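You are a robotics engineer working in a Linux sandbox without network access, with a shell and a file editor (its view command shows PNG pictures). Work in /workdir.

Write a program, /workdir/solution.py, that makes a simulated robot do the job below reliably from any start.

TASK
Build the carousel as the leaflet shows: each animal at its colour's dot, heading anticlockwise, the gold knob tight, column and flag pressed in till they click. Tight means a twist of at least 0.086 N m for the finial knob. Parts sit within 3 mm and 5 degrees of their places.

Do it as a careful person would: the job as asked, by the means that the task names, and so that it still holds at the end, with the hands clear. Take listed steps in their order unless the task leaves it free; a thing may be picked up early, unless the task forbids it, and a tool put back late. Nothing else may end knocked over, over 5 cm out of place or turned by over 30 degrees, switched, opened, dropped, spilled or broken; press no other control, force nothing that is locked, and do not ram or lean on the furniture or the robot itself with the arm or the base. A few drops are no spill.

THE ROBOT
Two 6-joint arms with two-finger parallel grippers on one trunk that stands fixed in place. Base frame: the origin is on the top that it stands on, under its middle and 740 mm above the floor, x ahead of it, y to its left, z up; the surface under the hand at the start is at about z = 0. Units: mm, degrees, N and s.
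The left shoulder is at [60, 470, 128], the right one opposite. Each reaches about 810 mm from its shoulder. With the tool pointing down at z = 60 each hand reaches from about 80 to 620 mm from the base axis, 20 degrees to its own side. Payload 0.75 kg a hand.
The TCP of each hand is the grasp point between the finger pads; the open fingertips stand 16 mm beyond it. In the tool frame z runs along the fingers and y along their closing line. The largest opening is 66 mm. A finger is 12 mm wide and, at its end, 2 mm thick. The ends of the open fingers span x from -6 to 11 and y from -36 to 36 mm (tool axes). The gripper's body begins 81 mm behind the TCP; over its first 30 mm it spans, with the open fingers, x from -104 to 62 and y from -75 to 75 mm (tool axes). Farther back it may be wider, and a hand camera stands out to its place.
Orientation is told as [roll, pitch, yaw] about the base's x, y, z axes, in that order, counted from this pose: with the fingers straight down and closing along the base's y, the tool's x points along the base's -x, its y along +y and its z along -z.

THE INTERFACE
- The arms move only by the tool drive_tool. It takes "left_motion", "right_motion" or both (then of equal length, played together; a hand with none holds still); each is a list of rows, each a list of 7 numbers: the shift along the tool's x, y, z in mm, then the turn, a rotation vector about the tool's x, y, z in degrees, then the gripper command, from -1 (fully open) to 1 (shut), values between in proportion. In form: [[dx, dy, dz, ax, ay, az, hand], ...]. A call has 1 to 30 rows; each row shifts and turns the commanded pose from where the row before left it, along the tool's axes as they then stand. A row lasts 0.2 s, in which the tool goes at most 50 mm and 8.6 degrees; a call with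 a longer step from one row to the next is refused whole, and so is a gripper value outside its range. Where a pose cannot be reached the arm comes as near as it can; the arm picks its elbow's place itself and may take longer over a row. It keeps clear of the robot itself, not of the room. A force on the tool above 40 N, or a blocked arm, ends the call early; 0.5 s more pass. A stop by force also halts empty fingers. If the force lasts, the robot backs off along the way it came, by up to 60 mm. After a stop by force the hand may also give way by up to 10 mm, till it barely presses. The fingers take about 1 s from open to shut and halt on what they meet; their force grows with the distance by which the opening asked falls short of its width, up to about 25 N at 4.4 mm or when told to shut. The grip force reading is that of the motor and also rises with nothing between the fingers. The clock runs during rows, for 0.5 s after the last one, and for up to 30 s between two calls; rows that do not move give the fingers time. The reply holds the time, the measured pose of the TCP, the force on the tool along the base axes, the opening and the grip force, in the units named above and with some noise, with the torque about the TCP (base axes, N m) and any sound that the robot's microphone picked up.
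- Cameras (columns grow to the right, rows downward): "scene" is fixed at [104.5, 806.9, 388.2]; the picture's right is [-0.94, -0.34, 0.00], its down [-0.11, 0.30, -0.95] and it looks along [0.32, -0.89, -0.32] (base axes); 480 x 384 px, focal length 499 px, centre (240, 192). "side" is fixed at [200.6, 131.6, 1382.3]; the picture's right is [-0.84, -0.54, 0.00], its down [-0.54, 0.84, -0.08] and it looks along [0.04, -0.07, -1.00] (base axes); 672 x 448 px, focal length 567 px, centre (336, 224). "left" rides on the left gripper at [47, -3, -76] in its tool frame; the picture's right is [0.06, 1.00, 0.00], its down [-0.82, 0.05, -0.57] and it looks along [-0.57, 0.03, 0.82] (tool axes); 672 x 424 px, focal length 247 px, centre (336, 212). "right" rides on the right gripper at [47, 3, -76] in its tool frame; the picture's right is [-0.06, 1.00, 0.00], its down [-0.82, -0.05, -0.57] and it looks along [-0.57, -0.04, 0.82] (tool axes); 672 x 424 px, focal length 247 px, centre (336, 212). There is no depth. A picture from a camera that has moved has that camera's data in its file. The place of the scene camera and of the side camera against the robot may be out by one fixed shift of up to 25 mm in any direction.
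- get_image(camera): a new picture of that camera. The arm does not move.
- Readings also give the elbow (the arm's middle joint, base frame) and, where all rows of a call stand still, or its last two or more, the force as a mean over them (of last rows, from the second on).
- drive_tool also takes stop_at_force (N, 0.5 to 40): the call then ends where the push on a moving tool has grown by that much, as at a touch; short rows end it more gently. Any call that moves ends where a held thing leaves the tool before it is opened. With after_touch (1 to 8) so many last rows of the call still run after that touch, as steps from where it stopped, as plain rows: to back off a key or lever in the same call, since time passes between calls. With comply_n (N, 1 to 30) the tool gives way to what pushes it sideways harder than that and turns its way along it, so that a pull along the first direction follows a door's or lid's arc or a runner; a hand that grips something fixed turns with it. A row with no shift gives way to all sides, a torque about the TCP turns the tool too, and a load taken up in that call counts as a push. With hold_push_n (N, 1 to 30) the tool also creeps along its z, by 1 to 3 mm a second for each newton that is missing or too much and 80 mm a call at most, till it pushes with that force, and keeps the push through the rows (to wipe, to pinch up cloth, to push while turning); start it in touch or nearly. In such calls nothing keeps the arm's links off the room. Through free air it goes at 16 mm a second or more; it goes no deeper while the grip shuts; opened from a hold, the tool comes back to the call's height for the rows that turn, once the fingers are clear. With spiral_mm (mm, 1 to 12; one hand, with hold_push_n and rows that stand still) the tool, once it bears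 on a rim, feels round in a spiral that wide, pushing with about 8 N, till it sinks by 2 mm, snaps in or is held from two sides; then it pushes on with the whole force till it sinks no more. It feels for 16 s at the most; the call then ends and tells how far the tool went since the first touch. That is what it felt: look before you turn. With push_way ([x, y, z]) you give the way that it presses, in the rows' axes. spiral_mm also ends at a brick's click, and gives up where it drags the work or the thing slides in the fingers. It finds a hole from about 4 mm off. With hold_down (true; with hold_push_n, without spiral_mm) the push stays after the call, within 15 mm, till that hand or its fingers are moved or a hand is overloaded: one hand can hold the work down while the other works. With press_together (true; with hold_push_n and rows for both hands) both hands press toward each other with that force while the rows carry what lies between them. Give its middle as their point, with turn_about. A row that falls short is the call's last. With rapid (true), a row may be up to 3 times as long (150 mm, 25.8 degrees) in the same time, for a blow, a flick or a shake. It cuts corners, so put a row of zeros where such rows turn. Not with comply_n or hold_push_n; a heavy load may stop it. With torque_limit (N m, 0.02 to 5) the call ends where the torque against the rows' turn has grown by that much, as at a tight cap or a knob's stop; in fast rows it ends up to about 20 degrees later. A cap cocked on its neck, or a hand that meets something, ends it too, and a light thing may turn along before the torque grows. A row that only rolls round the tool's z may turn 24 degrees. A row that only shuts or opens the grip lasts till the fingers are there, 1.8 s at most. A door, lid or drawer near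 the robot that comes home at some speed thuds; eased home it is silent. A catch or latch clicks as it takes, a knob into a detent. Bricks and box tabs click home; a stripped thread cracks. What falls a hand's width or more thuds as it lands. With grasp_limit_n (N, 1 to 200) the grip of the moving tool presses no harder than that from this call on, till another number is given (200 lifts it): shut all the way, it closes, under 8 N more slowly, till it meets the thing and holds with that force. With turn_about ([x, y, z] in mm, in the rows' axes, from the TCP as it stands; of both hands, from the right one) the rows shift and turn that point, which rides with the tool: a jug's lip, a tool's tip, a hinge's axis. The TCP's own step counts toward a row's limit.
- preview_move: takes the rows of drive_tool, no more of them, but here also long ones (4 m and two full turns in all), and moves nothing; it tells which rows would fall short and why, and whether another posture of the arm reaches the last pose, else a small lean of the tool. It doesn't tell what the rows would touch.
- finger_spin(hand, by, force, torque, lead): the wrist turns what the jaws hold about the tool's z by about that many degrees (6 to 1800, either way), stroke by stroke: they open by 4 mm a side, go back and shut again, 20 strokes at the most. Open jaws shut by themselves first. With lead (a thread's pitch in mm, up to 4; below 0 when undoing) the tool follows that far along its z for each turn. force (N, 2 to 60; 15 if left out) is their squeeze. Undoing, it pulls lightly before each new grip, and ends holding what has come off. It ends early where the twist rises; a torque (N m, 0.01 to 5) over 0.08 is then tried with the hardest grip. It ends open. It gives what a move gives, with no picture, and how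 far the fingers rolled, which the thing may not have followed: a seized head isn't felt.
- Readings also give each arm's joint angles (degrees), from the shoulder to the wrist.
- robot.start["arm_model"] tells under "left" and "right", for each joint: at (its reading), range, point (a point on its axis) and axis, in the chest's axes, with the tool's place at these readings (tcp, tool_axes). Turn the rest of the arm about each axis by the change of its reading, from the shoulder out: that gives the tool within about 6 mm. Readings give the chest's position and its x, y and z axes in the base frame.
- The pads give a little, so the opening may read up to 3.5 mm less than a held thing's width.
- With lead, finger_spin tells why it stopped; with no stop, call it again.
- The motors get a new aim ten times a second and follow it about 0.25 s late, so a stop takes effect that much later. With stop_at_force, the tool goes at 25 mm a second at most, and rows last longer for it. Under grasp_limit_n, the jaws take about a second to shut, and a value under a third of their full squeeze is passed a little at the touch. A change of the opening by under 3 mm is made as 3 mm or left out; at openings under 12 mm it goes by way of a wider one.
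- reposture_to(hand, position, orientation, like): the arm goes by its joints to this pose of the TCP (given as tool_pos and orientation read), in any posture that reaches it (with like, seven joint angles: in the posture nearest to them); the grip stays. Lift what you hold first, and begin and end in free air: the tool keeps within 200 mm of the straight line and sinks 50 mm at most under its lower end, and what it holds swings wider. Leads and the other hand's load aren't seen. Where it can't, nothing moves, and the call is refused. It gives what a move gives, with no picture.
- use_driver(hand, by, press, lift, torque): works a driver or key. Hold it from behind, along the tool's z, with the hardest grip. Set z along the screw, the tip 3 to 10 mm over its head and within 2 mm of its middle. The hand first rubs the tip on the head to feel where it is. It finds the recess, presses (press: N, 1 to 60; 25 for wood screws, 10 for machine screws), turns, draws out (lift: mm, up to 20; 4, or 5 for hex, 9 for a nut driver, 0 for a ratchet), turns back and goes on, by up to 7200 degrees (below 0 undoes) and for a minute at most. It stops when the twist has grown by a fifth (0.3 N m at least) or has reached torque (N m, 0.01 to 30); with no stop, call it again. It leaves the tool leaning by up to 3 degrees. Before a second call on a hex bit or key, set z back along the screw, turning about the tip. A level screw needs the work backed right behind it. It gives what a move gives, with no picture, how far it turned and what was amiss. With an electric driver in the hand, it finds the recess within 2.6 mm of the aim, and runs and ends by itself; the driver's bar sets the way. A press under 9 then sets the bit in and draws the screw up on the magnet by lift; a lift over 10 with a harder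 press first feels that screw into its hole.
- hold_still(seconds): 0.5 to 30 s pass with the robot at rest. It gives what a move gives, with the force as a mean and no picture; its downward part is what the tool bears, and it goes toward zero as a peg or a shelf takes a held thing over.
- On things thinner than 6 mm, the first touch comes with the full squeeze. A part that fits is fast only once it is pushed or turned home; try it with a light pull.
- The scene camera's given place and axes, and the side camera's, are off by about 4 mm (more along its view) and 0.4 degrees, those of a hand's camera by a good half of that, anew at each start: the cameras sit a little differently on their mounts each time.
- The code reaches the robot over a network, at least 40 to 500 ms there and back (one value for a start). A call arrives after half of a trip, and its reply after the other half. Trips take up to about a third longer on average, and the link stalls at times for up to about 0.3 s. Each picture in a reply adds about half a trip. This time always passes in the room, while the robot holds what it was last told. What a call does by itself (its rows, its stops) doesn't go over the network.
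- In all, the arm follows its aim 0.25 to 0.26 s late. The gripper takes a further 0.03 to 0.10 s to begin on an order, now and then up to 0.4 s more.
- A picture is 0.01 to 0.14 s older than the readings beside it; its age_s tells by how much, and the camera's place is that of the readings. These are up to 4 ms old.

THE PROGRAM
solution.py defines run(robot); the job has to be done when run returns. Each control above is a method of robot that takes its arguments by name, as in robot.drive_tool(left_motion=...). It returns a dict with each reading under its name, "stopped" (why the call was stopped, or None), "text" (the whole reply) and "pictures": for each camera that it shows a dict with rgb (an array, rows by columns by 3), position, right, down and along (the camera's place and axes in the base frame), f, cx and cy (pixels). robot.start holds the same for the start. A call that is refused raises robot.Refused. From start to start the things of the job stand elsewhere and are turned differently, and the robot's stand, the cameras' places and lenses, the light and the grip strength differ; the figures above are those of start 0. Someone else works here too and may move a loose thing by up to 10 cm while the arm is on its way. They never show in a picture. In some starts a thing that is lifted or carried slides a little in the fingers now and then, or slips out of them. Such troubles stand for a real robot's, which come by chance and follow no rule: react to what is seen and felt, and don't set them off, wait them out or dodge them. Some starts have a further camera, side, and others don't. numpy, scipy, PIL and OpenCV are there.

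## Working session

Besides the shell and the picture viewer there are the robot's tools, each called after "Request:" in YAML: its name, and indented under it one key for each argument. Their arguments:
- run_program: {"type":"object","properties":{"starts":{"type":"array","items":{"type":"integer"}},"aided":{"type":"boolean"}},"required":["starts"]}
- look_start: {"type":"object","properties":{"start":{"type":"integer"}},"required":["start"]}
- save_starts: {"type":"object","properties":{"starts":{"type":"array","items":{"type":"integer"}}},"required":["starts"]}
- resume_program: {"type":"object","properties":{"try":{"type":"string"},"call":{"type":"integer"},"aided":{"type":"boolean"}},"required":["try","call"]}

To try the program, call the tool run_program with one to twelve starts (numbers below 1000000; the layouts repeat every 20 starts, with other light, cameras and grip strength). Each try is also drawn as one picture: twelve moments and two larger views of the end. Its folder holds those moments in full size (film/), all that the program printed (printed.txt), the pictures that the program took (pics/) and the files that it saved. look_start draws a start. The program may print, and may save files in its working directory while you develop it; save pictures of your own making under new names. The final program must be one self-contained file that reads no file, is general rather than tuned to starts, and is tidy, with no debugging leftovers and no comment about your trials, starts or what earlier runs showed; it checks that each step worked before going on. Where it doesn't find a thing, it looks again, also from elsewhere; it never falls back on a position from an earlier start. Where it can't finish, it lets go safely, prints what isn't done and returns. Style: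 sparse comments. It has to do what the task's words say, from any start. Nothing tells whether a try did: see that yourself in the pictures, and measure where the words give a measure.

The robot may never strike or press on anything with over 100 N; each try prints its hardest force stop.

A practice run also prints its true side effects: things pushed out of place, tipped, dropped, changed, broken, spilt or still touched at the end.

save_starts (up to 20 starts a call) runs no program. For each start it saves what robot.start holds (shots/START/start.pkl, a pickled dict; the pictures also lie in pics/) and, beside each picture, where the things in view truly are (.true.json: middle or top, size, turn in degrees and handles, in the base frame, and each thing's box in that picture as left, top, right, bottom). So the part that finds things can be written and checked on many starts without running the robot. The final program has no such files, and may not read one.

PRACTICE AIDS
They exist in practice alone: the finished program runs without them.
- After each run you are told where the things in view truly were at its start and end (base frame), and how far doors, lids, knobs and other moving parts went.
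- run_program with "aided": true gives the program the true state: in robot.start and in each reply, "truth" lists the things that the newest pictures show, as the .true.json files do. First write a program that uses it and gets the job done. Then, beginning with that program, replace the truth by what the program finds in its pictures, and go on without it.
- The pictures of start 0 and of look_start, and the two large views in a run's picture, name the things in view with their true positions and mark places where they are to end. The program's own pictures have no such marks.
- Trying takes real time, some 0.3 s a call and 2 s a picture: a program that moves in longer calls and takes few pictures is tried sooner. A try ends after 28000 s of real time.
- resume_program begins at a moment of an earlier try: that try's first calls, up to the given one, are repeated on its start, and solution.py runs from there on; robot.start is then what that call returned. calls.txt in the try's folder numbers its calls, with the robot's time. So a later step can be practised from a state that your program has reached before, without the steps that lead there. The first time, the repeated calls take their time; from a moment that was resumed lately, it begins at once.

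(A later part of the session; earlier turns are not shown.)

```bash
cd /workdir; cat dev/motion.py
```

```text
from world import *


# ---------------------------------------------------------------- hands

WIDEST = 66.0
TALLEST = 175.0
WOBBLE = spread(0.25, 0.08)
JOINT_STIFFNESS = np.array([800, 250, 275, 100, 125, 10]) * 1000.0


class Trouble(Exception):
    """A step didn't go as meant."""


def hand_boxes(opening):
    """Low and high corners of boxes round the gripper in its tool frame; the fingers come first."""
    boxes = []
    for z0, z1, x, inner, outer in ((12, 16, 7, 0, 4), (6, 12, 9, 0, 6), (-6, 6, 13, 0, 11), (-20, -6, 18, 1, 16),
                                    (-36, -20, 24, 1, 20), (-72, -36, 29, 2, 24)):
        boxes += [(-x, opening / 2 + inner, z0, x, opening / 2 + outer, z1),
                  (-x, -opening / 2 - outer, z0, x, -opening / 2 - inner, z1)]
    boxes += [(-25, -76, -100, 20, 76, -71), (-40, -32, -225, 34, 32, -100),
              (-115, -24, -138, -40, 24, -91), (20, -13, -93, 63, 13, -70)]
    return np.array(boxes, float).reshape(-1, 2, 3)


def box_points(boxes, step):
    points = []
    for lo, hi in boxes:
        ticks = [np.linspace(a, b, int((b - a) / step) + 2) for a, b in zip(lo, hi)]
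        grid = np.stack(np.meshgrid(*ticks), -1).reshape(-1, 3)
        points.append(grid[((grid == lo) | (grid == hi)).any(1)])
    return np.vstack(points)


def box_distance(boxes, X):
    X = X[(abs(X - [-25, 0, -105]) < [120, 106, 150]).all(1)]
    d = abs(X[:, None] - boxes.mean(1)) - (boxes[:, 1] - boxes[:, 0]) / 2
    return (np.linalg.norm(np.maximum(d, 0), axis=-1) + np.minimum(d.max(-1), 0)).min(initial=99)


def tool_reading(reply, name):
    turn = Rotation.from_euler('xyz', reply[name + '_orientation'], degrees=True)
    return pose(reply[name + '_tool_pos'], turn.as_matrix() @ DOWN_POSE)


class Slack:
    """How far each joint rests behind its command: a bias, and friction against its last way."""

    def __init__(self):
        friction = np.radians([0.13, 0.8, 0.42, 0.1, 0.25, 0.2])
        self.x = np.c_[np.zeros(6), friction]
        self.P = np.array([np.diag([0.005 ** 2, (0.4 * f) ** 2]) for f in friction])
        self.noise = (0.001 + 0.12 * friction) ** 2

    def lead(self, way):
        return self.x[:, 0] + way * self.x[:, 1]

    def forget(self, deg):
        self.P[:, 0, 0] += np.radians(deg) ** 2

    def learn(self, way, lag, moved):
        for j in np.flatnonzero(abs(way) > 0.9):
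            h = np.array([1, way[j]])
            miss = lag[j] - h @ self.x[j]
            self.P[j] += np.diag([0.5, 0.1]) * self.noise[j]
            if moved[j] * way[j] > 0.001 or miss * way[j] > 0:
                gain = self.P[j] @ h / (h @ self.P[j] @ h + self.noise[j])
                self.x[j] += gain * miss
                self.P[j] -= np.outer(gain, h @ self.P[j])
        self.x[:, 1] = np.clip(self.x[:, 1], 0.0005, 0.04)


class Hand:
    def __init__(self, rig, name):
        start = rig.robot.start
        self.rig, self.name = rig, name
        self.chain = Chain(start['arm_model'][name], np.array(start['chest position']))
        self.side = np.sign(self.chain.shoulder[1])
        self.tool = Tool(rig.belief, self.chain)
        self.tool.set(tool_reading(start, name))
        self.frame = Node(rig.belief, WOBBLE, None, self.tool)
        self.mount = inv(self.tool.read) @ picture_pose(start['pictures'][name])
        self.camera = Node(rig.belief, spread(2.5, 0.3), self.mount, self.frame)
        self.slack = Slack()
        self.command, self.jaws, self.trail, self.held, self.grip = self.tool.read, -1.0, [], None, None
        self.note(start)

    def note(self, reply):
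        self.reads(tool_reading(reply, self.name))
        self.opening = reply[self.name + '_opening']
        self.force = np.array(reply[self.name + '_contact_force'])
        self.twist = -self.tool.read[:3, 2] @ reply[self.name + '_wrist_torque']
        self.posture = {'position': list(reply[self.name + '_tool_pos']),
                        'orientation': list(reply[self.name + '_orientation']),
                        'like': list(reply[self.name + '_joint angles'])}

    def reads(self, T):
        """What the arm's model misses is drawn afresh as the arm moves."""
        keep = 0.98 * np.exp(-apart(self.tool.read, T, 60, 15))
        self.frame.local = blend(np.eye(4), self.frame.local, keep)
        self.rig.belief.loosen(self.frame, WOBBLE * (1 - keep ** 2), keep)
        self.tool.set(T)

    @property
    def T(self):
        return self.frame.T

    @property
    def q(self):
        return self.chain.joints(self.tool.read)

    @staticmethod
    @functools.lru_cache(20)
    def boxes(opening):
        return [block(*box.T.ravel(), HAND) for box in hand_boxes(opening)]

    def joints_for(self, T):
        return self.chain.joints(self.tool.reading_for(T @ inv(self.frame.local)))

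    def room(self, T):
        """Degrees to spare in the joints with the tool at T."""
        rough = self.chain.room(self.chain.joints(T))
        return self.chain.room(self.joints_for(T)) if rough > -16 else rough

    def drive(self, commands, rest=0, **options):
        """Plays commanded poses, one a row where they are close enough; False if it was cut short."""
        poses, last = [], self.command
        for T in commands:
            n = int(np.ceil(max(apart(last, T, 45, 8), 1)))
            poses += [blend(last, T, (i + 1) / n) for i in range(n)]
            last = T
        poses += [last] * rest
        for i in range(0, len(poses), 30):
            steps = [inv(A) @ B for A, B in zip([self.command] + poses[i:], poses[i:i + 30])]
            rows = [[float(v) for v in (*D[:3, 3], *np.degrees(rotvec(D[:3, :3])), self.jaws)] for D in steps]
            reply = self.rig.call('drive_tool', **{self.name + '_motion': rows}, **options)
            self.command = poses[i:i + 30][-1]
            cut = reply['stopped'] or 'out of reach' in reply['text']
            if 'now the measured one' in reply['text']:
                self.command = self.tool.read
            elif cut:
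                self.stay()
            self.check_load(reply['text'])
            if cut:
                self.slack.forget(0.4)
                return False
        return True

    def check_load(self, text):
        if self.held and ('left the tool' in text or self.opening < 2):
            part, self.held = self.held, None
            part.put(part.T, part.play)
            part.found = part.missed = False
            raise Trouble(f'the {part.name} slipped out')

    def stay(self):
        """Makes the present pose the commanded one."""
        read = self.tool.read
        self.rig.call('reposture_to', hand=self.name, **self.posture)
        self.command = read

    def jacobian(self, point):
        """How each joint shifts a point that rides with the tool, and turns the tool."""
        points, axes, _ = self.chain.frames(self.q)
        return np.r_[np.cross(axes, point - points).T, axes.T]

    def bear(self, force=0.0):
        """Commands the present pose so that the tool stays there, or presses down with about that force."""
        down = -self.jacobian(self.tool.read[:3, 3])[2]
        way = np.clip(down / 100, -1, 1) * (1.0 if force else 0.3)
        self.drive([self.chain.tool(self.q + self.slack.lead(way) + force * down / JOINT_STIFFNESS)])

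    def wriggle(self, size):
        """Swings the wrist a little every way, with the command somewhat lower."""
        middle = self.chain.joints(above(self.command, -1.5))
        swings = [np.radians([0.22 * np.sin(a), 0, 0, 0, 0.55 * np.cos(a), 1.5 * np.sin(1.5 * a)])
                  for a in np.radians(60 * np.arange(12))]
        self.drive([self.chain.tool(middle + size * swing) for swing in swings + [0]])

    def follow(self, path, rest=1, free=True, **options):
        """Goes through joint poses, with each joint's command leading by its friction."""
        trail, way, commands = [self.q], np.zeros(6), []
        for q in path:
            way = np.clip(way + (q - trail[-1]) / np.radians([0.03, 0.05, 0.05, 0.08, 0.08, 0.15]), -1, 1)
            commands.append(self.chain.tool(q + self.slack.lead(way)))
            trail.append(q)
        done = self.drive(commands, rest, **options)
        if done and free:
            self.slack.learn(way, self.chain.joints(self.command) - self.q, self.q - trail[0])
        return done

    def line(self, T, step=12.0, **options):
        start = self.T
        n = int(np.ceil(max(apart(start, T, step, 5), 1)))
        return self.follow([self.joints_for(blend(start, T, (i + 1) / n)) for i in range(n)], **options)

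    def roll(self, by, step, lead=0.0, **options):
        """Turns the wrist alone, by that step a row, and advances by the lead with each turn."""
        turns = np.linspace(0, by, int(np.ceil(abs(by) / step)) + 1)[1:]
        return self.drive([self.command @ pose(UP * lead * turn / 360, rz(turn)) for turn in turns], **options)

    def miss(self, T, point=(0, 0, 0)):
        return apply(T, point) - apply(self.T, point)

    def settle(self, T, point=(0, 0, 0), within=0.5, height=1.5, tries=5):
        """Brings the tool to T till that point of its frame is close enough to its place."""
        for _ in range(tries):
            miss = self.miss(T, point)
            if norm(miss[:2]) < within and abs(miss[2]) < height and norm(between(self.T, T)[3:]) < 0.012:
                return True
            if not self.line(T):
                return False
        return norm(self.miss(T, point)) < 2 * (within + height)

    def open(self, width):
        self.jaws = jaws_for(width)
        self.drive([], 1, grasp_limit_n=200)

    def shut(self, force=200):
        self.jaws = 1.0
        self.drive([], 1, grasp_limit_n=force)

    def travel(self, T, opening=None, margin=10.0):
        """Goes to T round whatever is in the way; False where no way is found or it is cut short."""
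        space, wide = Space(self), max(opening or 0, self.opening)
        cramped = space.gap(self.T, wide) < 6
        route = space.route(self.q, self.joints_for(T), self.opening if cramped else wide, margin)
        if route is None:
            return False
        self.trail, path = route, []
        for a, b in zip(route, route[1:]):
            n = int(np.ceil(1.4 * strides(self.chain, a, b, 34 if self.held else 42, 7.5))) + 1
            s = (np.arange(n) + 1) / n
            path += [a + (b - a) * share for share in s * s * (3 - 2 * s)]
        if opening and not cramped:
            self.jaws = jaws_for(opening)
        arrived = self.follow(path, rest=2)
        if opening and cramped and arrived:
            self.open(opening)
        return arrived


def jaws_for(opening):
    return float(np.clip(1 - 2 * opening / WIDEST, -1, 1))


def strides(chain, a, b, mm, deg):
    way = [chain.tool(a + (b - a) * s) for s in np.linspace(0, 1, 4)]
    return sum(apart(A, B, mm, deg) for A, B in zip(way, way[1:]))


def post(at, radius, height):
    return np.array([[*(polar(radius, a) + at), z] for a in range(0, 360, 20) for z in range(0, height, 20)])


class Space:
    """What a hand has to keep clear of."""
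    CORNERS = np.array(list(itertools.product((0, 1), repeat=3)))

    def __init__(self, hand, skip=(), alone=False):
        self.hand, rig = hand, hand.rig
        things = [t for t in rig.things if (t.found or t.missed) and t is not hand.held and t not in skip]
        self.points = np.vstack([apply(t.T, t.kind.cloud) for t in things] + [rig.fixtures])
        other = rig.other(hand)
        away = UP * 2000 * alone
        joints = other.chain.frames(other.q)[0] + away
        self.partner = apply(other.T, box_points(hand_boxes(other.opening), 25)) + away
        self.partner_links = np.linspace(joints[2], joints[3], 10)
        self.add_partner([])

    def add_partner(self, clouds):
        self.partner = np.vstack([self.partner, *clouds])
        self.tree = cKDTree(np.vstack([self.points, self.partner]))

    def gap(self, T, opening, load=None):
        """The least distance from the arm, with the tool at T, and from its load to anything else."""
        boxes, into, chain = hand_boxes(opening), inv(T), self.hand.chain
        corners = apply(T, boxes[:, self.CORNERS, range(3)].reshape(-1, 3))
        joints = chain.frames(chain.joints(T))[0]
        links = np.vstack([np.linspace(joints[2], joints[3], 10), np.linspace(joints[1], joints[2], 8)[5:]])
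        gaps = [box_distance(boxes, apply(into, self.points)),
                corners[:, 2].min() - self.hand.rig.floor + 6,
                (self.hand.rig.back + 0.55 * corners[:, 2] - corners[:, 0]).min() * 0.85,
                box_distance(boxes, apply(into, self.partner)) - 14,
                np.linalg.norm(corners[:, None] - self.partner_links, axis=-1).min() - 60,
                self.tree.query(links, distance_upper_bound=90)[0].min() - 45,
                np.linalg.norm(links[:, None] - self.partner_links, axis=-1).min() - 105]
        if load is not None:
            X = apply(T, load)
            gaps += [self.tree.query(X, distance_upper_bound=30)[0].min() - 1.5, X[:, 2].min() - 16]
        return min(gaps + [30])

    def route(self, start, goal, opening, margin):
        """Joint poses from start to goal between which the way is clear, from a growing roadmap."""
        hand, chain, rng = self.hand, self.hand.chain, self.hand.rig.rng
        load = apply(hand.held.local, hand.held.kind.cloud[::3]) if hand.held else None

        def gap(q):
            return self.gap(hand.tool.model(chain.tool(q))[0], opening, load)

        ends = [(chain.tool(q)[:3, 3], min(gap(q), margin) - 1.5) for q in (start, goal)]

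        def free(q):
            p = chain.tool(q)[:3, 3]
            return gap(q) >= min([margin + 6] + [g + 0.12 * norm(p - e) for e, g in ends])

        def clear(a, b):
            shares = np.linspace(0, 1, int(strides(chain, a, b, 12, 6)) + 3)[1:-1]
            return all(free(a + (b - a) * s) for s in rng.permutation(shares))

        def moved(q, by):
            T = chain.tool(q)
            for lean in (0, 10, 20, 30):
                swing = rot(np.radians(lean) * np.r_[np.sin(q[0]), -np.cos(q[0]), 0])
                there = chain.joints(pose(T[:3, 3] + by, swing @ T[:3, :3]))
                if chain.room(there) > 0:
                    return there

        nodes, known = [start, goal], {}
        for wave in range(12):
            marks = np.array([np.r_[chain.tool(q)[:3, 3], 200 * q[3:]] for q in nodes])
            cost = np.linalg.norm(marks[:, None] - marks, axis=-1) + 60
            while True:
                for (i, j), good in known.items():
                    cost[i, j] = cost[j, i] = cost[i, j] if good else 0
                before, way = dijkstra(cost, indices=1, return_predecessors=True)[1], [0]
                if before[0] < 0:
                    break
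                while way[-1] != 1:
                    way.append(before[way[-1]])
                for leg in zip(way, way[1:]):
                    known[leg] = leg in known or clear(nodes[leg[0]], nodes[leg[1]])
                    if not known[leg]:
                        break
                else:
                    return [nodes[i] for i in way]
            fresh = [moved(start + (goal - start) * rng.uniform(0.2, 0.8), rng.normal(size=3) * 50 + UP * 90)]
            if wave == 2:
                fresh += hand.trail + [np.r_[goal[:3], start[3:]], np.r_[start[:3], goal[3:]]]
            if wave > 3:
                fresh += [moved(start + (goal - start) * rng.uniform(size=6), rng.normal(size=3) * 60 + UP * 60)]
            for q in (start, goal):
                back = -chain.tool(q)[:3, 2] * rng.uniform(20, 120)
                fresh += [moved(q, UP * (45, 100, 160, 20)[wave % 4] + rng.normal(size=3) * 4 * wave),
                          moved(q, back + rng.normal(size=3) * 10 * wave + UP * 20)]
            nodes += [q for q in fresh if q is not None and free(q)]


class Rig:
    """The robot, and what it believes about itself and the things."""

    def __init__(self, robot):
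        self.robot, self.belief, self.rng = robot, Belief(), np.random.default_rng(0)
        self.left, self.right = Hand(self, 'left'), Hand(self, 'right')
        self.hands = self.left, self.right
        self.fixtures = np.vstack([post((0, 0), 55, 500)] + [post(h.chain.shoulder[:2], 70, 150) for h in self.hands])
        self.things, self.parts, self.clicks, self.votes = [], [], 0, np.zeros(4)
        self.back, self.floor, self.lens = 415.0, TALLEST, {}
        self.plinth = self.canopy = self.knob = self.stock = None

    def other(self, hand):
        return self.right if hand is self.left else self.left

    def call(self, control, **arguments):
        try:
            reply = getattr(self.robot, control)(**arguments)
        except self.robot.Refused as refusal:
            raise Trouble(f'{control} was refused: {refusal}')
        heard = ' '.join(line for line in reply['text'].splitlines() if line.startswith('heard'))
        self.clicks += 'snap' in heard or 'click' in heard
        for hand in self.hands:
            if hand.name + '_tool_pos' in reply:
                hand.note(reply)
        return reply

    def view(self, hand):
        picture = self.call('get_image', camera=hand.name)['pictures'][hand.name]
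        hand.reads(picture_pose(picture) @ inv(hand.mount))
        self.lens[hand.name] = View(picture, hand.camera)
        return self.lens[hand.name]

    def screens(self, thing, but=None):
        """Whatever may hide a thing or stand behind it."""
        return ([(t.pieces, t.T) for t in self.things if t.found and t is not thing]
                + [(hand.boxes(round(hand.opening)), hand.T) for hand in self.hands if hand is not but])
```

```bash
cd /workdir; grep -n "plan pole\|TROUBLE\|BLOCKED" runs/020_start148/out.txt | head -40; ls runs/020_start148 runs/020_start148/film
```

```text
389:plan pole left fetch True [405.83 -39.99  22.2 ] lean 20 t=451
395:plan pole left held True [405.79 -39.97  22.21] lean 20 t=475
428:   BLOCKED
464:TROUBLE the pole does not go home
465:TROUBLE neither hand can bring the pole to its place
466:TROUBLE neither hand can bring the pole to its place
467:TROUBLE neither hand can bring the pole to its place
468:TROUBLE neither hand can bring the pole to its place
469:TROUBLE neither hand can bring the pole to its place
470:TROUBLE neither hand can bring the pole to its place
471:TROUBLE neither hand can bring the pole to its place
472:TROUBLE neither hand can bring the pole to its place
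473:TROUBLE neither hand can bring the pole to its place
474:TROUBLE neither hand can bring the pole to its place
475:TROUBLE neither hand can bring the pole to its place
476:TROUBLE neither hand can bring the pole to its place
477:TROUBLE neither hand can bring the pole to its place
478:TROUBLE neither hand can bring the pole to its place
479:TROUBLE neither hand can bring the pole to its place
480:TROUBLE neither hand can bring the pole to its place
481:TROUBLE neither hand can bring the pole to its place
runs/020_start148:
calls.pkl
calls.txt
cp119.pkl
cp145.pkl
cp153.pkl
cp180.pkl
cp205.pkl
cp213.pkl
cp234.pkl
cp253.pkl
cp261.pkl
cp284.pkl
cp310.pkl
cp318.pkl
cp339.pkl
cp355.pkl
cp36.pkl
cp363.pkl
cp65.pkl
cp83.pkl
cp96.pkl
film
film.png
log.pkl
out.txt
pics
printed.txt
solution.py

runs/020_start148/film:
00_0s.png
01_26s.png
02_67s.png
03_90s.png
04_118s.png
05_155s.png
06_194s.png
07_245s.png
08_310s.png
09_371s.png
10_467s.png
11_579s.png
```

```bash
cd /workdir; sed -n 386,490p runs/020_start148/out.txt | cut -c1-170
```

```text
     see #318 l plinth True 127 0.9 [0.   0.09 0.  ] [-0.    0.   -0.04] chi 3 
   misfit [-0.02  0.03  0.12] [-0.17 -0.35  0.11]
== checkpoint 318 done tiger t=451 real 776
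plan pole left fetch True [405.83 -39.99  22.2 ] lean 20 t=451
     see #323 l pole True 86 0.71 [-0.18  0.08 -0.04] [-0.03 -0.06  0.3 ] chi 3 
     see #325 l pole True 106 0.87 [ 0.03  0.01 -0.07] [ 0.02 -0.01  5.66] chi 1 
   miss [ 0.14  0.08 -0.36]
   opening 8.5
     see #330 l pole True 121 0.79 [ 0.1   0.29 -0.7 ] [-0.02  0.09 -0.05] chi 1 
plan pole left held True [405.79 -39.97  22.21] lean 20 t=475
     see #332 l plinth True 79 0.59 [-0.02  0.   -0.  ] [ 0.   -0.01 -0.04] chi 1 
     see #332 l pole True 140 0.93 [ 0.08 -0.03 -0.22] [ 0.07  0.1  -0.02] chi 1 
   vantage 70 [ 57.  28. 182.  -5. -43.] 0.52
     see #335 r plinth True 148 0.88 [-0.02 -0.06  0.03] [-0.02 -0.01 -0.02] chi 6 
     see #336 l plinth True 83 0.71 [-0.02  0.04  0.  ] [ 0.   -0.   -0.01] chi 2 
     see #335 r pole True 148 0.82 [-0.05  0.56  1.89] [-0.65 -0.18 -0.01] chi 7 
     see #336 l pole True 159 0.82 [ 0.01 -0.06 -0.02] [-0.03  0.01 -0.05] chi 1 
   misfit [-0.41  2.35 26.25] [0.2  0.29 0.  ]
     see #338 r plinth True 150 0.86 [-0.03 -0.05  0.01] [-0.01 -0.01 -0.02] chi 3 
     see #339 l plinth True 81 0.72 [ 0.02 -0.01  0.  ] [ 0.   -0.   -0.01] chi 1 
     see #338 r pole True 150 0.9 [-0.02  0.05  0.  ] [ 0.02 -0.02  0.03] chi 2 
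     see #339 l pole True 149 0.84 [ 0.01 -0.02 -0.01] [ 0.    0.   -0.02] chi 1 
   misfit [ 2.53 -1.3  27.92] [-0.32 -0.56 -0.  ]
== checkpoint 339 hover pole t=492 real 836
   TRUE pole [405.0, 362.0, 63.0] yaw 177.0 tilt 0
   TRUE pole [402.0, 306.0, 63.0] yaw 177.0 tilt 0
   TRUE pole [399.0, 250.0, 63.0] yaw 177.0 tilt 0
   TRUE pole [405.0, -42.0, 108.0] yaw 119.0 tilt 1
   TRUE plinth [353.0, 15.0, 20.0] yaw 86.0 tilt 0
   .   9.9 r -2.5 t -1.4 F -0.3
   .  10.1 r -4.4 t -1.3 F 1.9
   .   7.0 r -4.2 t -0.3 F 1.3
   .   3.1 r -3.7 t  0.1 F 3.4
   .   1.3 r -3.8 t -0.2 F 6.2
   .   1.3 r -4.3 t -0.1 F 8.7
   wriggle 1.0
   .   1.2 r -5.5 t -0.1 F 5.5
   wriggle 1.4
   .   0.9 r -3.1 t -0.5 F 4.2
   .   0.8 r -4.0 t -0.5 F 7.6
   wriggle 1.8
   .   0.4 r -5.1 t  0.6 F 10.1
   BLOCKED
     see #351 r plinth True 148 0.89 [ 0.27 -0.04  0.01] [-0.01 -0.01 -0.33] chi 2 
     see #352 l plinth True 86 0.55 [-0.21 -0.03  0.  ] [-0.    0.    0.04] chi 2 
     see #351 r pole True 155 0.87 [ 1.56 -4.1   0.75] [-2.61 -0.94 -0.08] chi 3 
     see #352 l pole True 144 0.77 [ 0.34 -1.02  0.08] [-0.73 -0.21 -0.  ] chi 5 
   misfit [ 0.89 -4.78 29.46] [-2.84 -0.96 -0.01]
     see #354 r plinth True 150 0.84 [ 0.01 -0.05  0.01] [-0.   -0.01 -0.01] chi 2 
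     see #355 l plinth True 91 0.63 [-0.12  0.31 -0.  ] [ 0.  0. -0.] chi 19 
     see #354 r pole True 153 0.86 [0.02 0.12 0.66] [-0.15 -0.06 -0.03] chi 20 
     see #355 l pole True 146 0.8 [ 0.01 -0.09 -0.  ] [-0.05  0.01 -0.  ] chi 1 
   misfit [ 0.74 -2.71 33.48] [-0.94 -0.61 -0.  ]
== checkpoint 355 hover pole t=512 real 872
   TRUE pole [405.0, 362.0, 63.0] yaw 177.0 tilt 0
   TRUE pole [402.0, 306.0, 63.0] yaw 177.0 tilt 0
   TRUE pole [399.0, 250.0, 63.0] yaw 177.0 tilt 0
   TRUE pole [403.0, -44.0, 113.0] yaw 117.0 tilt 1
   TRUE plinth [353.0, 15.0, 20.0] yaw 86.0 tilt 0
   .  15.5 r -2.7 t  0.9 F 0.8
   .   5.0 r -0.5 t  0.6 F 0.8
   .  -2.5 r  0.4 t -0.1 F 2.1
   .  -2.4 r  0.2 t -0.0 F -1.1
   .  -2.3 r  0.2 t -0.0 F 0.8
   .  -5.4 r -0.1 t  0.2 F 1.7
   .  -5.4 r -1.1 t  0.1 F 1.7
   . -16.7 r -0.2 t -0.1 F -0.7
   . -16.5 r -0.3 t -0.0 F 4.0
   . -16.5 r -1.3 t -0.1 F 5.8
   . -16.5 r -1.3 t -0.1 F 5.8
== checkpoint 363 in pole t=518 real 883
   p   1.5 [-0.83  0.98] [-0.86 -0.61 -0.03] [ 7.  -8.5  5.8]
   P   1.7 [  7.2 -10.    6.7]
     see #366 r plinth True 147 0.84 [-0.05 -0.18  0.01] [-0.01 -0.01 -0.03] chi 2 
     see #367 l plinth True 107 0.78 [ 0.22 -0.05  0.  ] [-0.   -0.    0.11] chi 2 
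     see #366 r pole True 143 0.78 [ 0.48 -1.36 -0.36] [-0.75 -0.42  0.21] chi 0 
     see #367 l pole True 153 0.78 [ 0.31 -0.68  0.07] [-0.42 -0.14 -0.15] chi 2 
   misfit [-0.31  0.24  4.71] [-0.37 -0.08 -0.  ]
TROUBLE the pole does not go home
TROUBLE neither hand can bring the pole to its place
TROUBLE neither hand can bring the pole to its place
TROUBLE neither hand can bring the pole to its place
TROUBLE neither hand can bring the pole to its place
TROUBLE neither hand can bring the pole to its place
TROUBLE neither hand can bring the pole to its place
TROUBLE neither hand can bring the pole to its place
TROUBLE neither hand can bring the pole to its place
TROUBLE neither hand can bring the pole to its place
TROUBLE neither hand can bring the pole to its place
TROUBLE neither hand can bring the pole to its place
TROUBLE neither hand can bring the pole to its place
TROUBLE neither hand can bring the pole to its place
TROUBLE neither hand can bring the pole to its place
TROUBLE neither hand can bring the pole to its place
TROUBLE neither hand can bring the pole to its place
TROUBLE neither hand can bring the pole to its place
   .  94.4 r  0.0 t  0.0 F -1.0
   .  94.8 r -0.4 t  0.2 F 0.5
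   .  95.1 r -1.5 t  0.6 F 1.4
   .  87.4 r -1.8 t  0.4 F 0.4
   .  70.3 r -1.9 t  0.6 F 2.0
   .  63.1 r  1.0 t  0.9 F 2.8
   .  60.4 r  0.6 t  1.0 F 3.1
   .  57.0 r  0.5 t -0.6 F 1.7
   .  54.8 r  0.6 t -0.5 F 1.7
```

View /workdir/runs/020_start148/film.png

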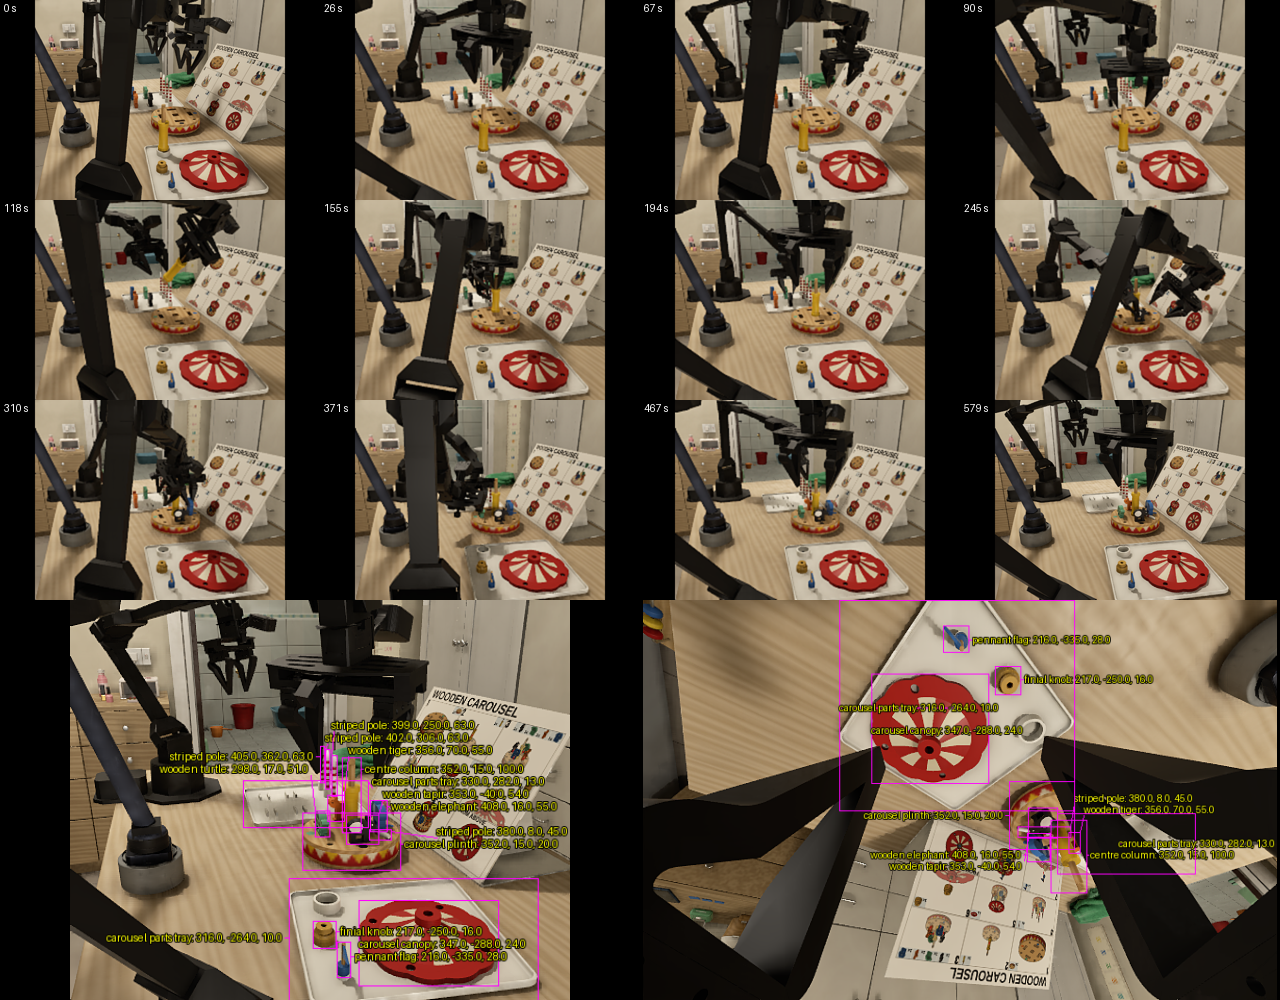

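```bash
cd /workdir/dev; cat kin.py; cat devlog.py; sed -n 120,186p kit.py; cat xm.py; cat pl3.py
```

```text
from geom import *


# ---------------------------------------------------------------- arms

class Chain:
    """An arm's geometry. Joints: azimuth, shoulder, elbow, forearm roll, wrist pitch, wrist roll (radians)."""
    LOW = np.radians([-170, -85, 14, -150, 15, -166])
    HIGH = np.radians([170, 78, 140, 150, 121, 166])

    def __init__(self, model, chest):
        point = np.array(model['point'], float) + chest
        self.shoulder = point[1]
        self.upper = norm(point[3] - point[1])
        self.fore = norm(point[5] - point[3])
        self.hand = norm(np.array(model['tcp']) + chest - point[5])

    def joints(self, T):
        """The joint angles for a tool pose; beyond reach the elbow's angle comes out as zero."""
        d = T[:3, 3] - self.hand * T[:3, 2] - self.shoulder
        far = min(norm(d), self.upper + self.fore)
        azimuth = np.arctan2(d[1], d[0])
        elbow = np.arccos(np.clip((far ** 2 - self.upper ** 2 - self.fore ** 2) / (2 * self.upper * self.fore), -1, 1))
        shoulder = np.arctan2(norm(d[:2]), d[2]) - np.arctan2(self.fore * np.sin(elbow),
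                                                              self.upper + self.fore * np.cos(elbow))
        W = (rot(UP * azimuth) @ rot([0, shoulder + elbow, 0])).T @ T[:3, :3]
        return np.array([azimuth, shoulder, elbow, np.arctan2(W[1, 2], W[0, 2]),
                         np.arccos(np.clip(W[2, 2], -1, 1)), np.arctan2(W[2, 1], -W[2, 0])])

    def frames(self, q):
        """A point on each joint's axis, the axes and the tool's pose."""
        R, p, points, axes = np.eye(3), self.shoulder, [], []
        for angle, k, length in zip(q, (2, 1, 1, 2, 1, 2), (0, self.upper, self.fore, 0, 0, self.hand)):
            points.append(p)
            axes.append(R[:, k])
            R = R @ rot(np.eye(3)[k] * angle)
            p = p + length * R[:, 2]
        return np.array(points), np.array(axes), pose(p, R)

    def tool(self, q):
        return self.frames(q)[2]

    def room(self, q):
        """Degrees left to the nearest joint limit."""
        return np.degrees(min((q - self.LOW).min(), (self.HIGH - q).min()))
from task import *
import pickle,time
np.set_printoptions(suppress=True,linewidth=170,precision=2)
LOG=[]; CALLS=[]; OUT=open('out.txt','w',buffering=1)
def say(*a): print(*a,file=OUT)
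KINDS=[PLINTH,COLUMN,POLE,CANOPY,KNOB,FLAG,*ANIMALS.values()]
class Saver(pickle.Pickler):
    def persistent_id(s,o):
        if o is s.robot: return 'robot'
        if isinstance(o,Kind): return 'k%d'%KINDS.index(o)
        if isinstance(o,Grip): return ('g',o.T,o.width,o.cost,o.final)
        if isinstance(o,(Cone,Plate)):
            for i,k in enumerate(KINDS):
                for j,p in enumerate(k.pieces+k.holder):
                    if p is o: return ('p',i,j)
        if isinstance(o,View): return ('v',o.f,o.centre,o.corner)
        if isinstance(o,type) and o.__name__ in globals() and o.__module__==Rig.__module__: return ('c',o.__name__)
class Loader(pickle.Unpickler):
    def persistent_load(s,i):
        if isinstance(i,str): return s.robot if i=='robot' else KINDS[int(i[1:])]
        if i[0]=='c': return globals()[i[1]]
        if i[0]=='g': return Grip(*i[1:])
        if i[0]=='p': return (KINDS[i[1]].pieces+KINDS[i[1]].holder)[i[2]]
        v=View.__new__(View); v.f,v.centre,v.corner=i[1:]; return v
def checkpoint(rig,tag):
    say('== checkpoint',rig.n,tag,'t=%.0f'%rig.time,'real %.0f'%(time.time()-T0))
    with open('cp%d.pkl'%rig.n,'wb') as f: s=Saver(f); s.robot=rig.robot; s.dump(rig)
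def restore(robot,path):
    s=Loader(open(path,'rb')); s.robot=robot; return s.load()
T0=time.time()
import builtins; builtins.say,builtins.checkpoint=say,checkpoint
def finish():
    pickle.dump(LOG,open('log.pkl','wb')); pickle.dump(CALLS,open('calls.pkl','wb'))
_call=Rig.call
def call(self,control,**k):
    r=_call(self,control,**k)
    self.n=getattr(self,'n',0)+1
    if 'time' in r: self.time=r['time']; self.last={a:b for a,b in r.items() if a!='pictures'}
    if 'truth' in r: self.truth=r['truth']
    ex=[l for l in r['text'].split('\n') if not l.startswith(('left_','right_','chest','time','left joints','right joints','taken','stops so far'))]
    if ex: say('   #%d'%self.n,ex)
    if control=='get_image': LOG.append(dict(n=self.n,tag=getattr(self,'tag',''),rep=dict(r,pictures={a:dict(b,rgb=None) for a,b in r['pictures'].items()}),last=getattr(self,'last',None),fits=[]))
    return r
Rig.call=call
_drive=Hand.drive
def drive(self,*a,**k):
    r=_drive(self,*a,**k); l=self.rig.last
    CALLS.append((self.rig.n,self.name,self.chain.joints(self.command),self.q,self.force,np.array(l[self.name+'_wrist_torque']),r)); return r
Hand.drive=drive
_fit=Fit.__init__
def fit_init(self,*a,**k):
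    _fit(self,*a,**k); Fit.last=self; Fit.all.append(self)
Fit.__init__=fit_init; Fit.all=[]
_view=Rig.view
def view_(self,hand):
    v=_view(self,hand); v.log=LOG[-1]; return v
Rig.view=view_
def state(rig,view): view.log.update(cam=view.node.T,tools={x.name:(x.T,x.opening) for x in rig.hands},things={t.name+(str(i) if t.name=='pole' else ''):t.T for i,t in enumerate(rig.things) if t.found})
_see=see
def see(rig,view,thing,*a,**k):
    T0=thing.T; Fit.all=[]; r=_see(rig,view,thing,*a,**k); f=([x for x in Fit.all if hasattr(x,'shock')] or Fit.all or [Fit.last])[0]; d=between(T0,thing.T); Fit.all=[]
    if r is False or r and (thing.kind is PLINTH or not thing.built or f.shock>20): say('     see #%d'%view.log['n'],[h.name for h in rig.hands if h.camera is view.node][0][0],thing.name,r,f.count,round(f.quality,2),d[:3],np.degrees(d[3:]),'chi %.0f'%getattr(f,'shock',-1),'gain %.2f'%f.gain if hasattr(f,'gain') else '')
    if hasattr(f,'good'): view.log['fits'].append((thing.name,view.project(apply(thing.T if r else f.T,f.edges.X)),f.good))
    state(rig,view)
    return r
_spot=spot
def spot(rig,view,thing,*a,**k):
    Fit.all=[]; t0=time.time(); r=_spot(rig,view,thing,*a,**k)
    say('     spot #%d'%LOG[-1]['n'],thing.name,r,thing.middle,'yaw %.0f tilt %.0f'%(yaw_of(thing.T),tilt_of(thing.T)),[(f.count,round(float(f.quality),2)) for f in Fit.all],'%.1fs'%(time.time()-t0))
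    if Fit.all:
        f=max(Fit.all,key=lambda f:f.quality*f.count/(f.count+8))
        if hasattr(f,'good'): view.log['fits'].append((thing.name,view.project(apply(thing.T if r else f.T,f.edges.X)),f.good))
    Fit.all=[]; state(rig,view); return r
_orient=orient
def orient(rig,view,p):
    _orient(rig,view,p); say('     votes',rig.votes,round(yaw_of(p.T),1))
LAY={0: [298, 32, 169], 1: [322, 47, -22], 2: [363, 27, -28], 3: [346, 40, 75], 4: [290, 69, 105], 5: [253, 78, -15], 6: [294, 52, 73], 7: [315, 77, -168], 8: [353, 15, 86], 9: [340, 36, 36], 10: [248, -52, -15], 11: [200, 91, -99], 12: [318, 13, 178], 13: [319, -36, -175], 14: [349, 41, 152], 15: [271, 34, 20], 16: [322, 4, -164], 17: [352, -12, 29], 18: [323, 30, -17], 19: [275, 33, -79]}
def layout_of(robot):
    p=[t for t in robot.start['truth'] if 'plinth' in t['name']][0]['centre']
    return min(LAY,key=lambda n:np.hypot(LAY[n][0]-p[0],LAY[n][1]-p[1]))

def truth(rig,name):
    for t in getattr(rig,'truth',[]):
        if name in t['name']: say('   TRUE',name,t['centre'],'yaw',t['yaw'],'tilt',t['tilt'])
_route=Space.route
def route(self,start,goal,opening,margin):
    r=_route(self,start,goal,opening,margin); h=self.hand
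    if r is not None:
        G=[self.gap(h.tool.model(h.chain.tool(a+(b-a)*s))[0],opening) for a,b in zip(r,r[1:]) for s in np.linspace(0,1,40)]
        if min(G)<min(G[0],G[-1],margin)-4: say('   TIGHT ROUTE',h.name,len(r),'%.1f ends %.1f %.1f'%(min(G),G[0],G[-1]))
    return r
Space.route=route
    return animal(BLACK, [oval(-3.4, 46.7, 19.4, 13.4), oval(16.7, 48.1, 9.5, 7.1), bar(22.5, 47.6, 27.3, 41.2, 2.9),
                          oval(12.5, 59.8, 2.8, 4.3)],
                  WHITE, [oval(-9.3, 48.7, 11.9, 10.1)])


STRIPES = 26.9 + 15.1 * np.arange(-1, 6)
ASLANT = 45, 55, 70, 90, -45, -55, -70, -90


def pole():
    pieces = ([Cone(5, 5, 0, 112, WHITE), Cone(5, 2.2, 112, 118, WHITE)]
              + [Cone(5.05, 5.05, z - 3.5, z + 3.5, RED) for z in STRIPES[1:-1]])
    return Kind(pieces, 0, holder=[Cone(9, 9, 0, 22, BAND)], stands=False, depth=18.0,
                upright=grips([(0, 0, 75), (0, 0, 95)], 4, 10, 35, (20, 35, 50)), falls=[X_UP],
                side=[grip for lean in ASLANT
                      for grip in grips([(0, 0, 75)], 15.5 if abs(lean) < 60 else 13, 10, 55, [lean], [0, 180])])


PEG, SHOULDER, HUB_TOP, KNOB_TOP = 17.6, 103.6, 39.6, 23.6
SQUARE_PEG = block(-10.9, 10.9, -10.9, 10.9, 0, PEG, WOOD)


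def column():
    """Its square peg is too like the plinth's wood to be fitted, so it stands here as a vague round."""
    body, flange, dowel = 12.9, 15.9, 6.0
    pieces = [Cone(15, 15, 0, PEG, BAND), Cone(flange, flange, PEG, 25.6, YELLOW), Cone(body, body, 20, 98, YELLOW),
              Cone(flange, flange, 95.9, SHOULDER, YELLOW), Cone(dowel, dowel, SHOULDER, 155.2, WOOD)]
    return Kind(pieces, 0, holder=[Cone(19, 19, 0, 16, BAND)], depth=PEG,
                upright=grips([(0, 0, SHOULDER + 12)], 8, 2 * dowel, 15, (5, 15, 25)),
                falls=[X_UP], side=grips([(0, 0, 55)], 8, 2 * body, 50, ASLANT, [0, 180]))


def canopy():
    a = np.linspace(0, 360, 96, endpoint=False)
    holes = [oval(*polar(75, 45 + 90 * k), 6.2) for k in range(4)]
    stripes = 8, -11.25, 22.5, WHITE
    plate, knee, waist, hub, bore = 8.0, 40.6, 15.1, 16.8, 6.4
    pieces = [Plate([polar(85.6 + 4.0 * abs(np.cos(np.radians(6 * a))), a)] + holes, 0, plate, RED),
              Cone(62.8, knee, plate, waist, RED, sectors=stripes), Cone(knee, 15, waist, 28.9, RED, sectors=stripes),
              Cone(hub, hub, 26, HUB_TOP, RED), Cone(bore, bore, 39.65, 39.75, BLACK)]
    ways = grips([(0, 0, 35)], 11, 2 * hub, 10, (0, 10, 20, 30))
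    return Kind(pieces, 90, twins=[45], span=45, step=5, upright=ways, depth=51.6, rise=18)


def knob():
    base, rim, neck, bore = 14.9, 11.8, 11.0, 3.6
    pieces = [Cone(base, base, 0, rim, GOLD), Cone(base, 13.6, rim, 15.0, GOLD), Cone(neck, neck, 12, KNOB_TOP, GOLD),
              Cone(bore, bore, 23.65, 23.75, BLACK)]
    ways = grips([(0, 0, 9)], 11, 2 * base, 10, (0, 10, 20, 30))
    aslant = (grips([(0, 0, 8)], 13, 2 * base, 50, (50, 90, -90), (0, 180), final=False)
              + grips([(0, 0, 7)], 11, 2 * base, 130, (130, -130), range(0, 360, 30), final=False))
    return Kind(pieces, 0, upright=ways, falls=(X_UP, UPSIDE_DOWN), side=aslant, depth=6.0, rise=16)


def flag():
    collar, stick, half, low = 7.8, 2.5, 1.5, 7.6
    pieces = [Cone(3, 3, 0, low, WOOD), Cone(collar, collar, low, 18.4, BLUE), Cone(stick, stick, 17, 47.2, WOOD),
              Plate([[(2, 30.6), (25.0, 38.0), (2, 45.6)]], -half, half, BLUE, 'xzy')]
    by_stick = [grip for lean in (10, 20, 30, 40, -10, -20, -30)
                for grip in grips([(0, 0, 20.6 + polar(1, abs(lean)) @ [5, 7])], 11, 2 * stick, 20, [lean], [0, 180])]
    return Kind(pieces, 360, step=24, holder=[Cone(8, 8, 0, 7, BAND)], stands=False, depth=low, rise=18, upright=by_stick,
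                falls=(Y_UP, Y_DOWN), side=grips([(0, 0, 15.5)], 13.5, 2 * collar, 50, ASLANT, range(60, 301, 15)))


PLINTH = Kind(plinth(), 360, span=90, step=6)
ANIMALS = {'tiger': tiger(), 'turtle': turtle(), 'tapir': tapir(), 'elephant': elephant()}
COLUMN, POLE, CANOPY, KNOB, FLAG = column(), pole(), canopy(), knob(), flag()
from devlog import *
_sq=square_up
def square_up(rig,hand,column):
    _sq(rig,hand,column); say('   squared'); 
def run(robot):
    try:
        rig=Rig(robot); lay_out(rig); assemble(rig); finish_up(rig); say('END t=%.0f'%rig.time,[p.name for p in rig.parts if not p.done])
    except Exception:
        import traceback; say('CRASH',traceback.format_exc()); print('CRASH')
    finally: finish()
import pickle
from vis0 import *
from pl2 import G
from explore_base import ori
from scipy.optimize import least_squares
D=pickle.load(open('/tmp/cal0.pkl','rb'))
TP=pose([298,32,0],rz(169))
# linear bundle adjustment over the pattern's dimensions
names=['dr','dp','hr','hp','sp','sw','sl','c','dz','k1','f']
def dX(E):
    X=E['X'];pid=E['pid']-1; J=np.zeros((len(X),len(names),3))
    for i,(x,p) in enumerate(zip(X,pid)):
        if p==12:
            a=int(abs(x[1])>abs(x[0])); J[i,7,a]=np.sign(x[a]); continue
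        k,t=divmod(p,3); e=np.r_[polar(1,90*k),0]; e2=np.r_[polar(1,90*k+90),0]
        if t==0: J[i,0,:2]=unit(x[:2]-polar(G['dp'],90*k)); J[i,1]=e; J[i,8,2]=1
        if t==1: J[i,2,:2]=unit(x[:2]-polar(G['hp'],90*k+45)); J[i,3,:2]=polar(1,90*k+45)
        if t==2:
            J[i,4]=e
            if abs(E['Tn'][i]@e2)>.5: J[i,5]=e*np.sign(x@e-G['sp'])
            else: J[i,6]=e2*np.sign(x@e2)
    return J
for d in D: d['J']=dX(d['E'])
def res(x):
    out=[]
    for i,d in enumerate(D):
        g=x[:len(names)]; T=nudge(d['T'],x[len(names)+6*i:][:6]*spread(1,.5))
        k=abs(d['r'])<1.5
        Y=apply(inv(T)@TP,d['E']['X']+g@d['J']); m=Y[:,:2]/Y[:,2:]
        uv=m*(1+g[9]*.01*(m*m).sum(1,keepdims=True))*(d['f']+g[10])+d['c']
        out.append(((uv-d['tgt'])*d['E']['n']).sum(1)[k])
    return np.r_[np.concatenate(out),x[4]*100]
s=least_squares(res,np.zeros(len(names)+6*len(D)),loss='cauchy',f_scale=.3,max_nfev=8)
print({n:round(float(G.get(n,0)+v),2) for n,v in zip(names,s.x)},np.median(abs(s.fun)))
for i,d in enumerate(D): d['T']=nudge(d['T'],s.x[len(names)+6*i:][:6]*spread(1,.5))
pickle.dump(D,open('/tmp/cal1.pkl','wb'))
```

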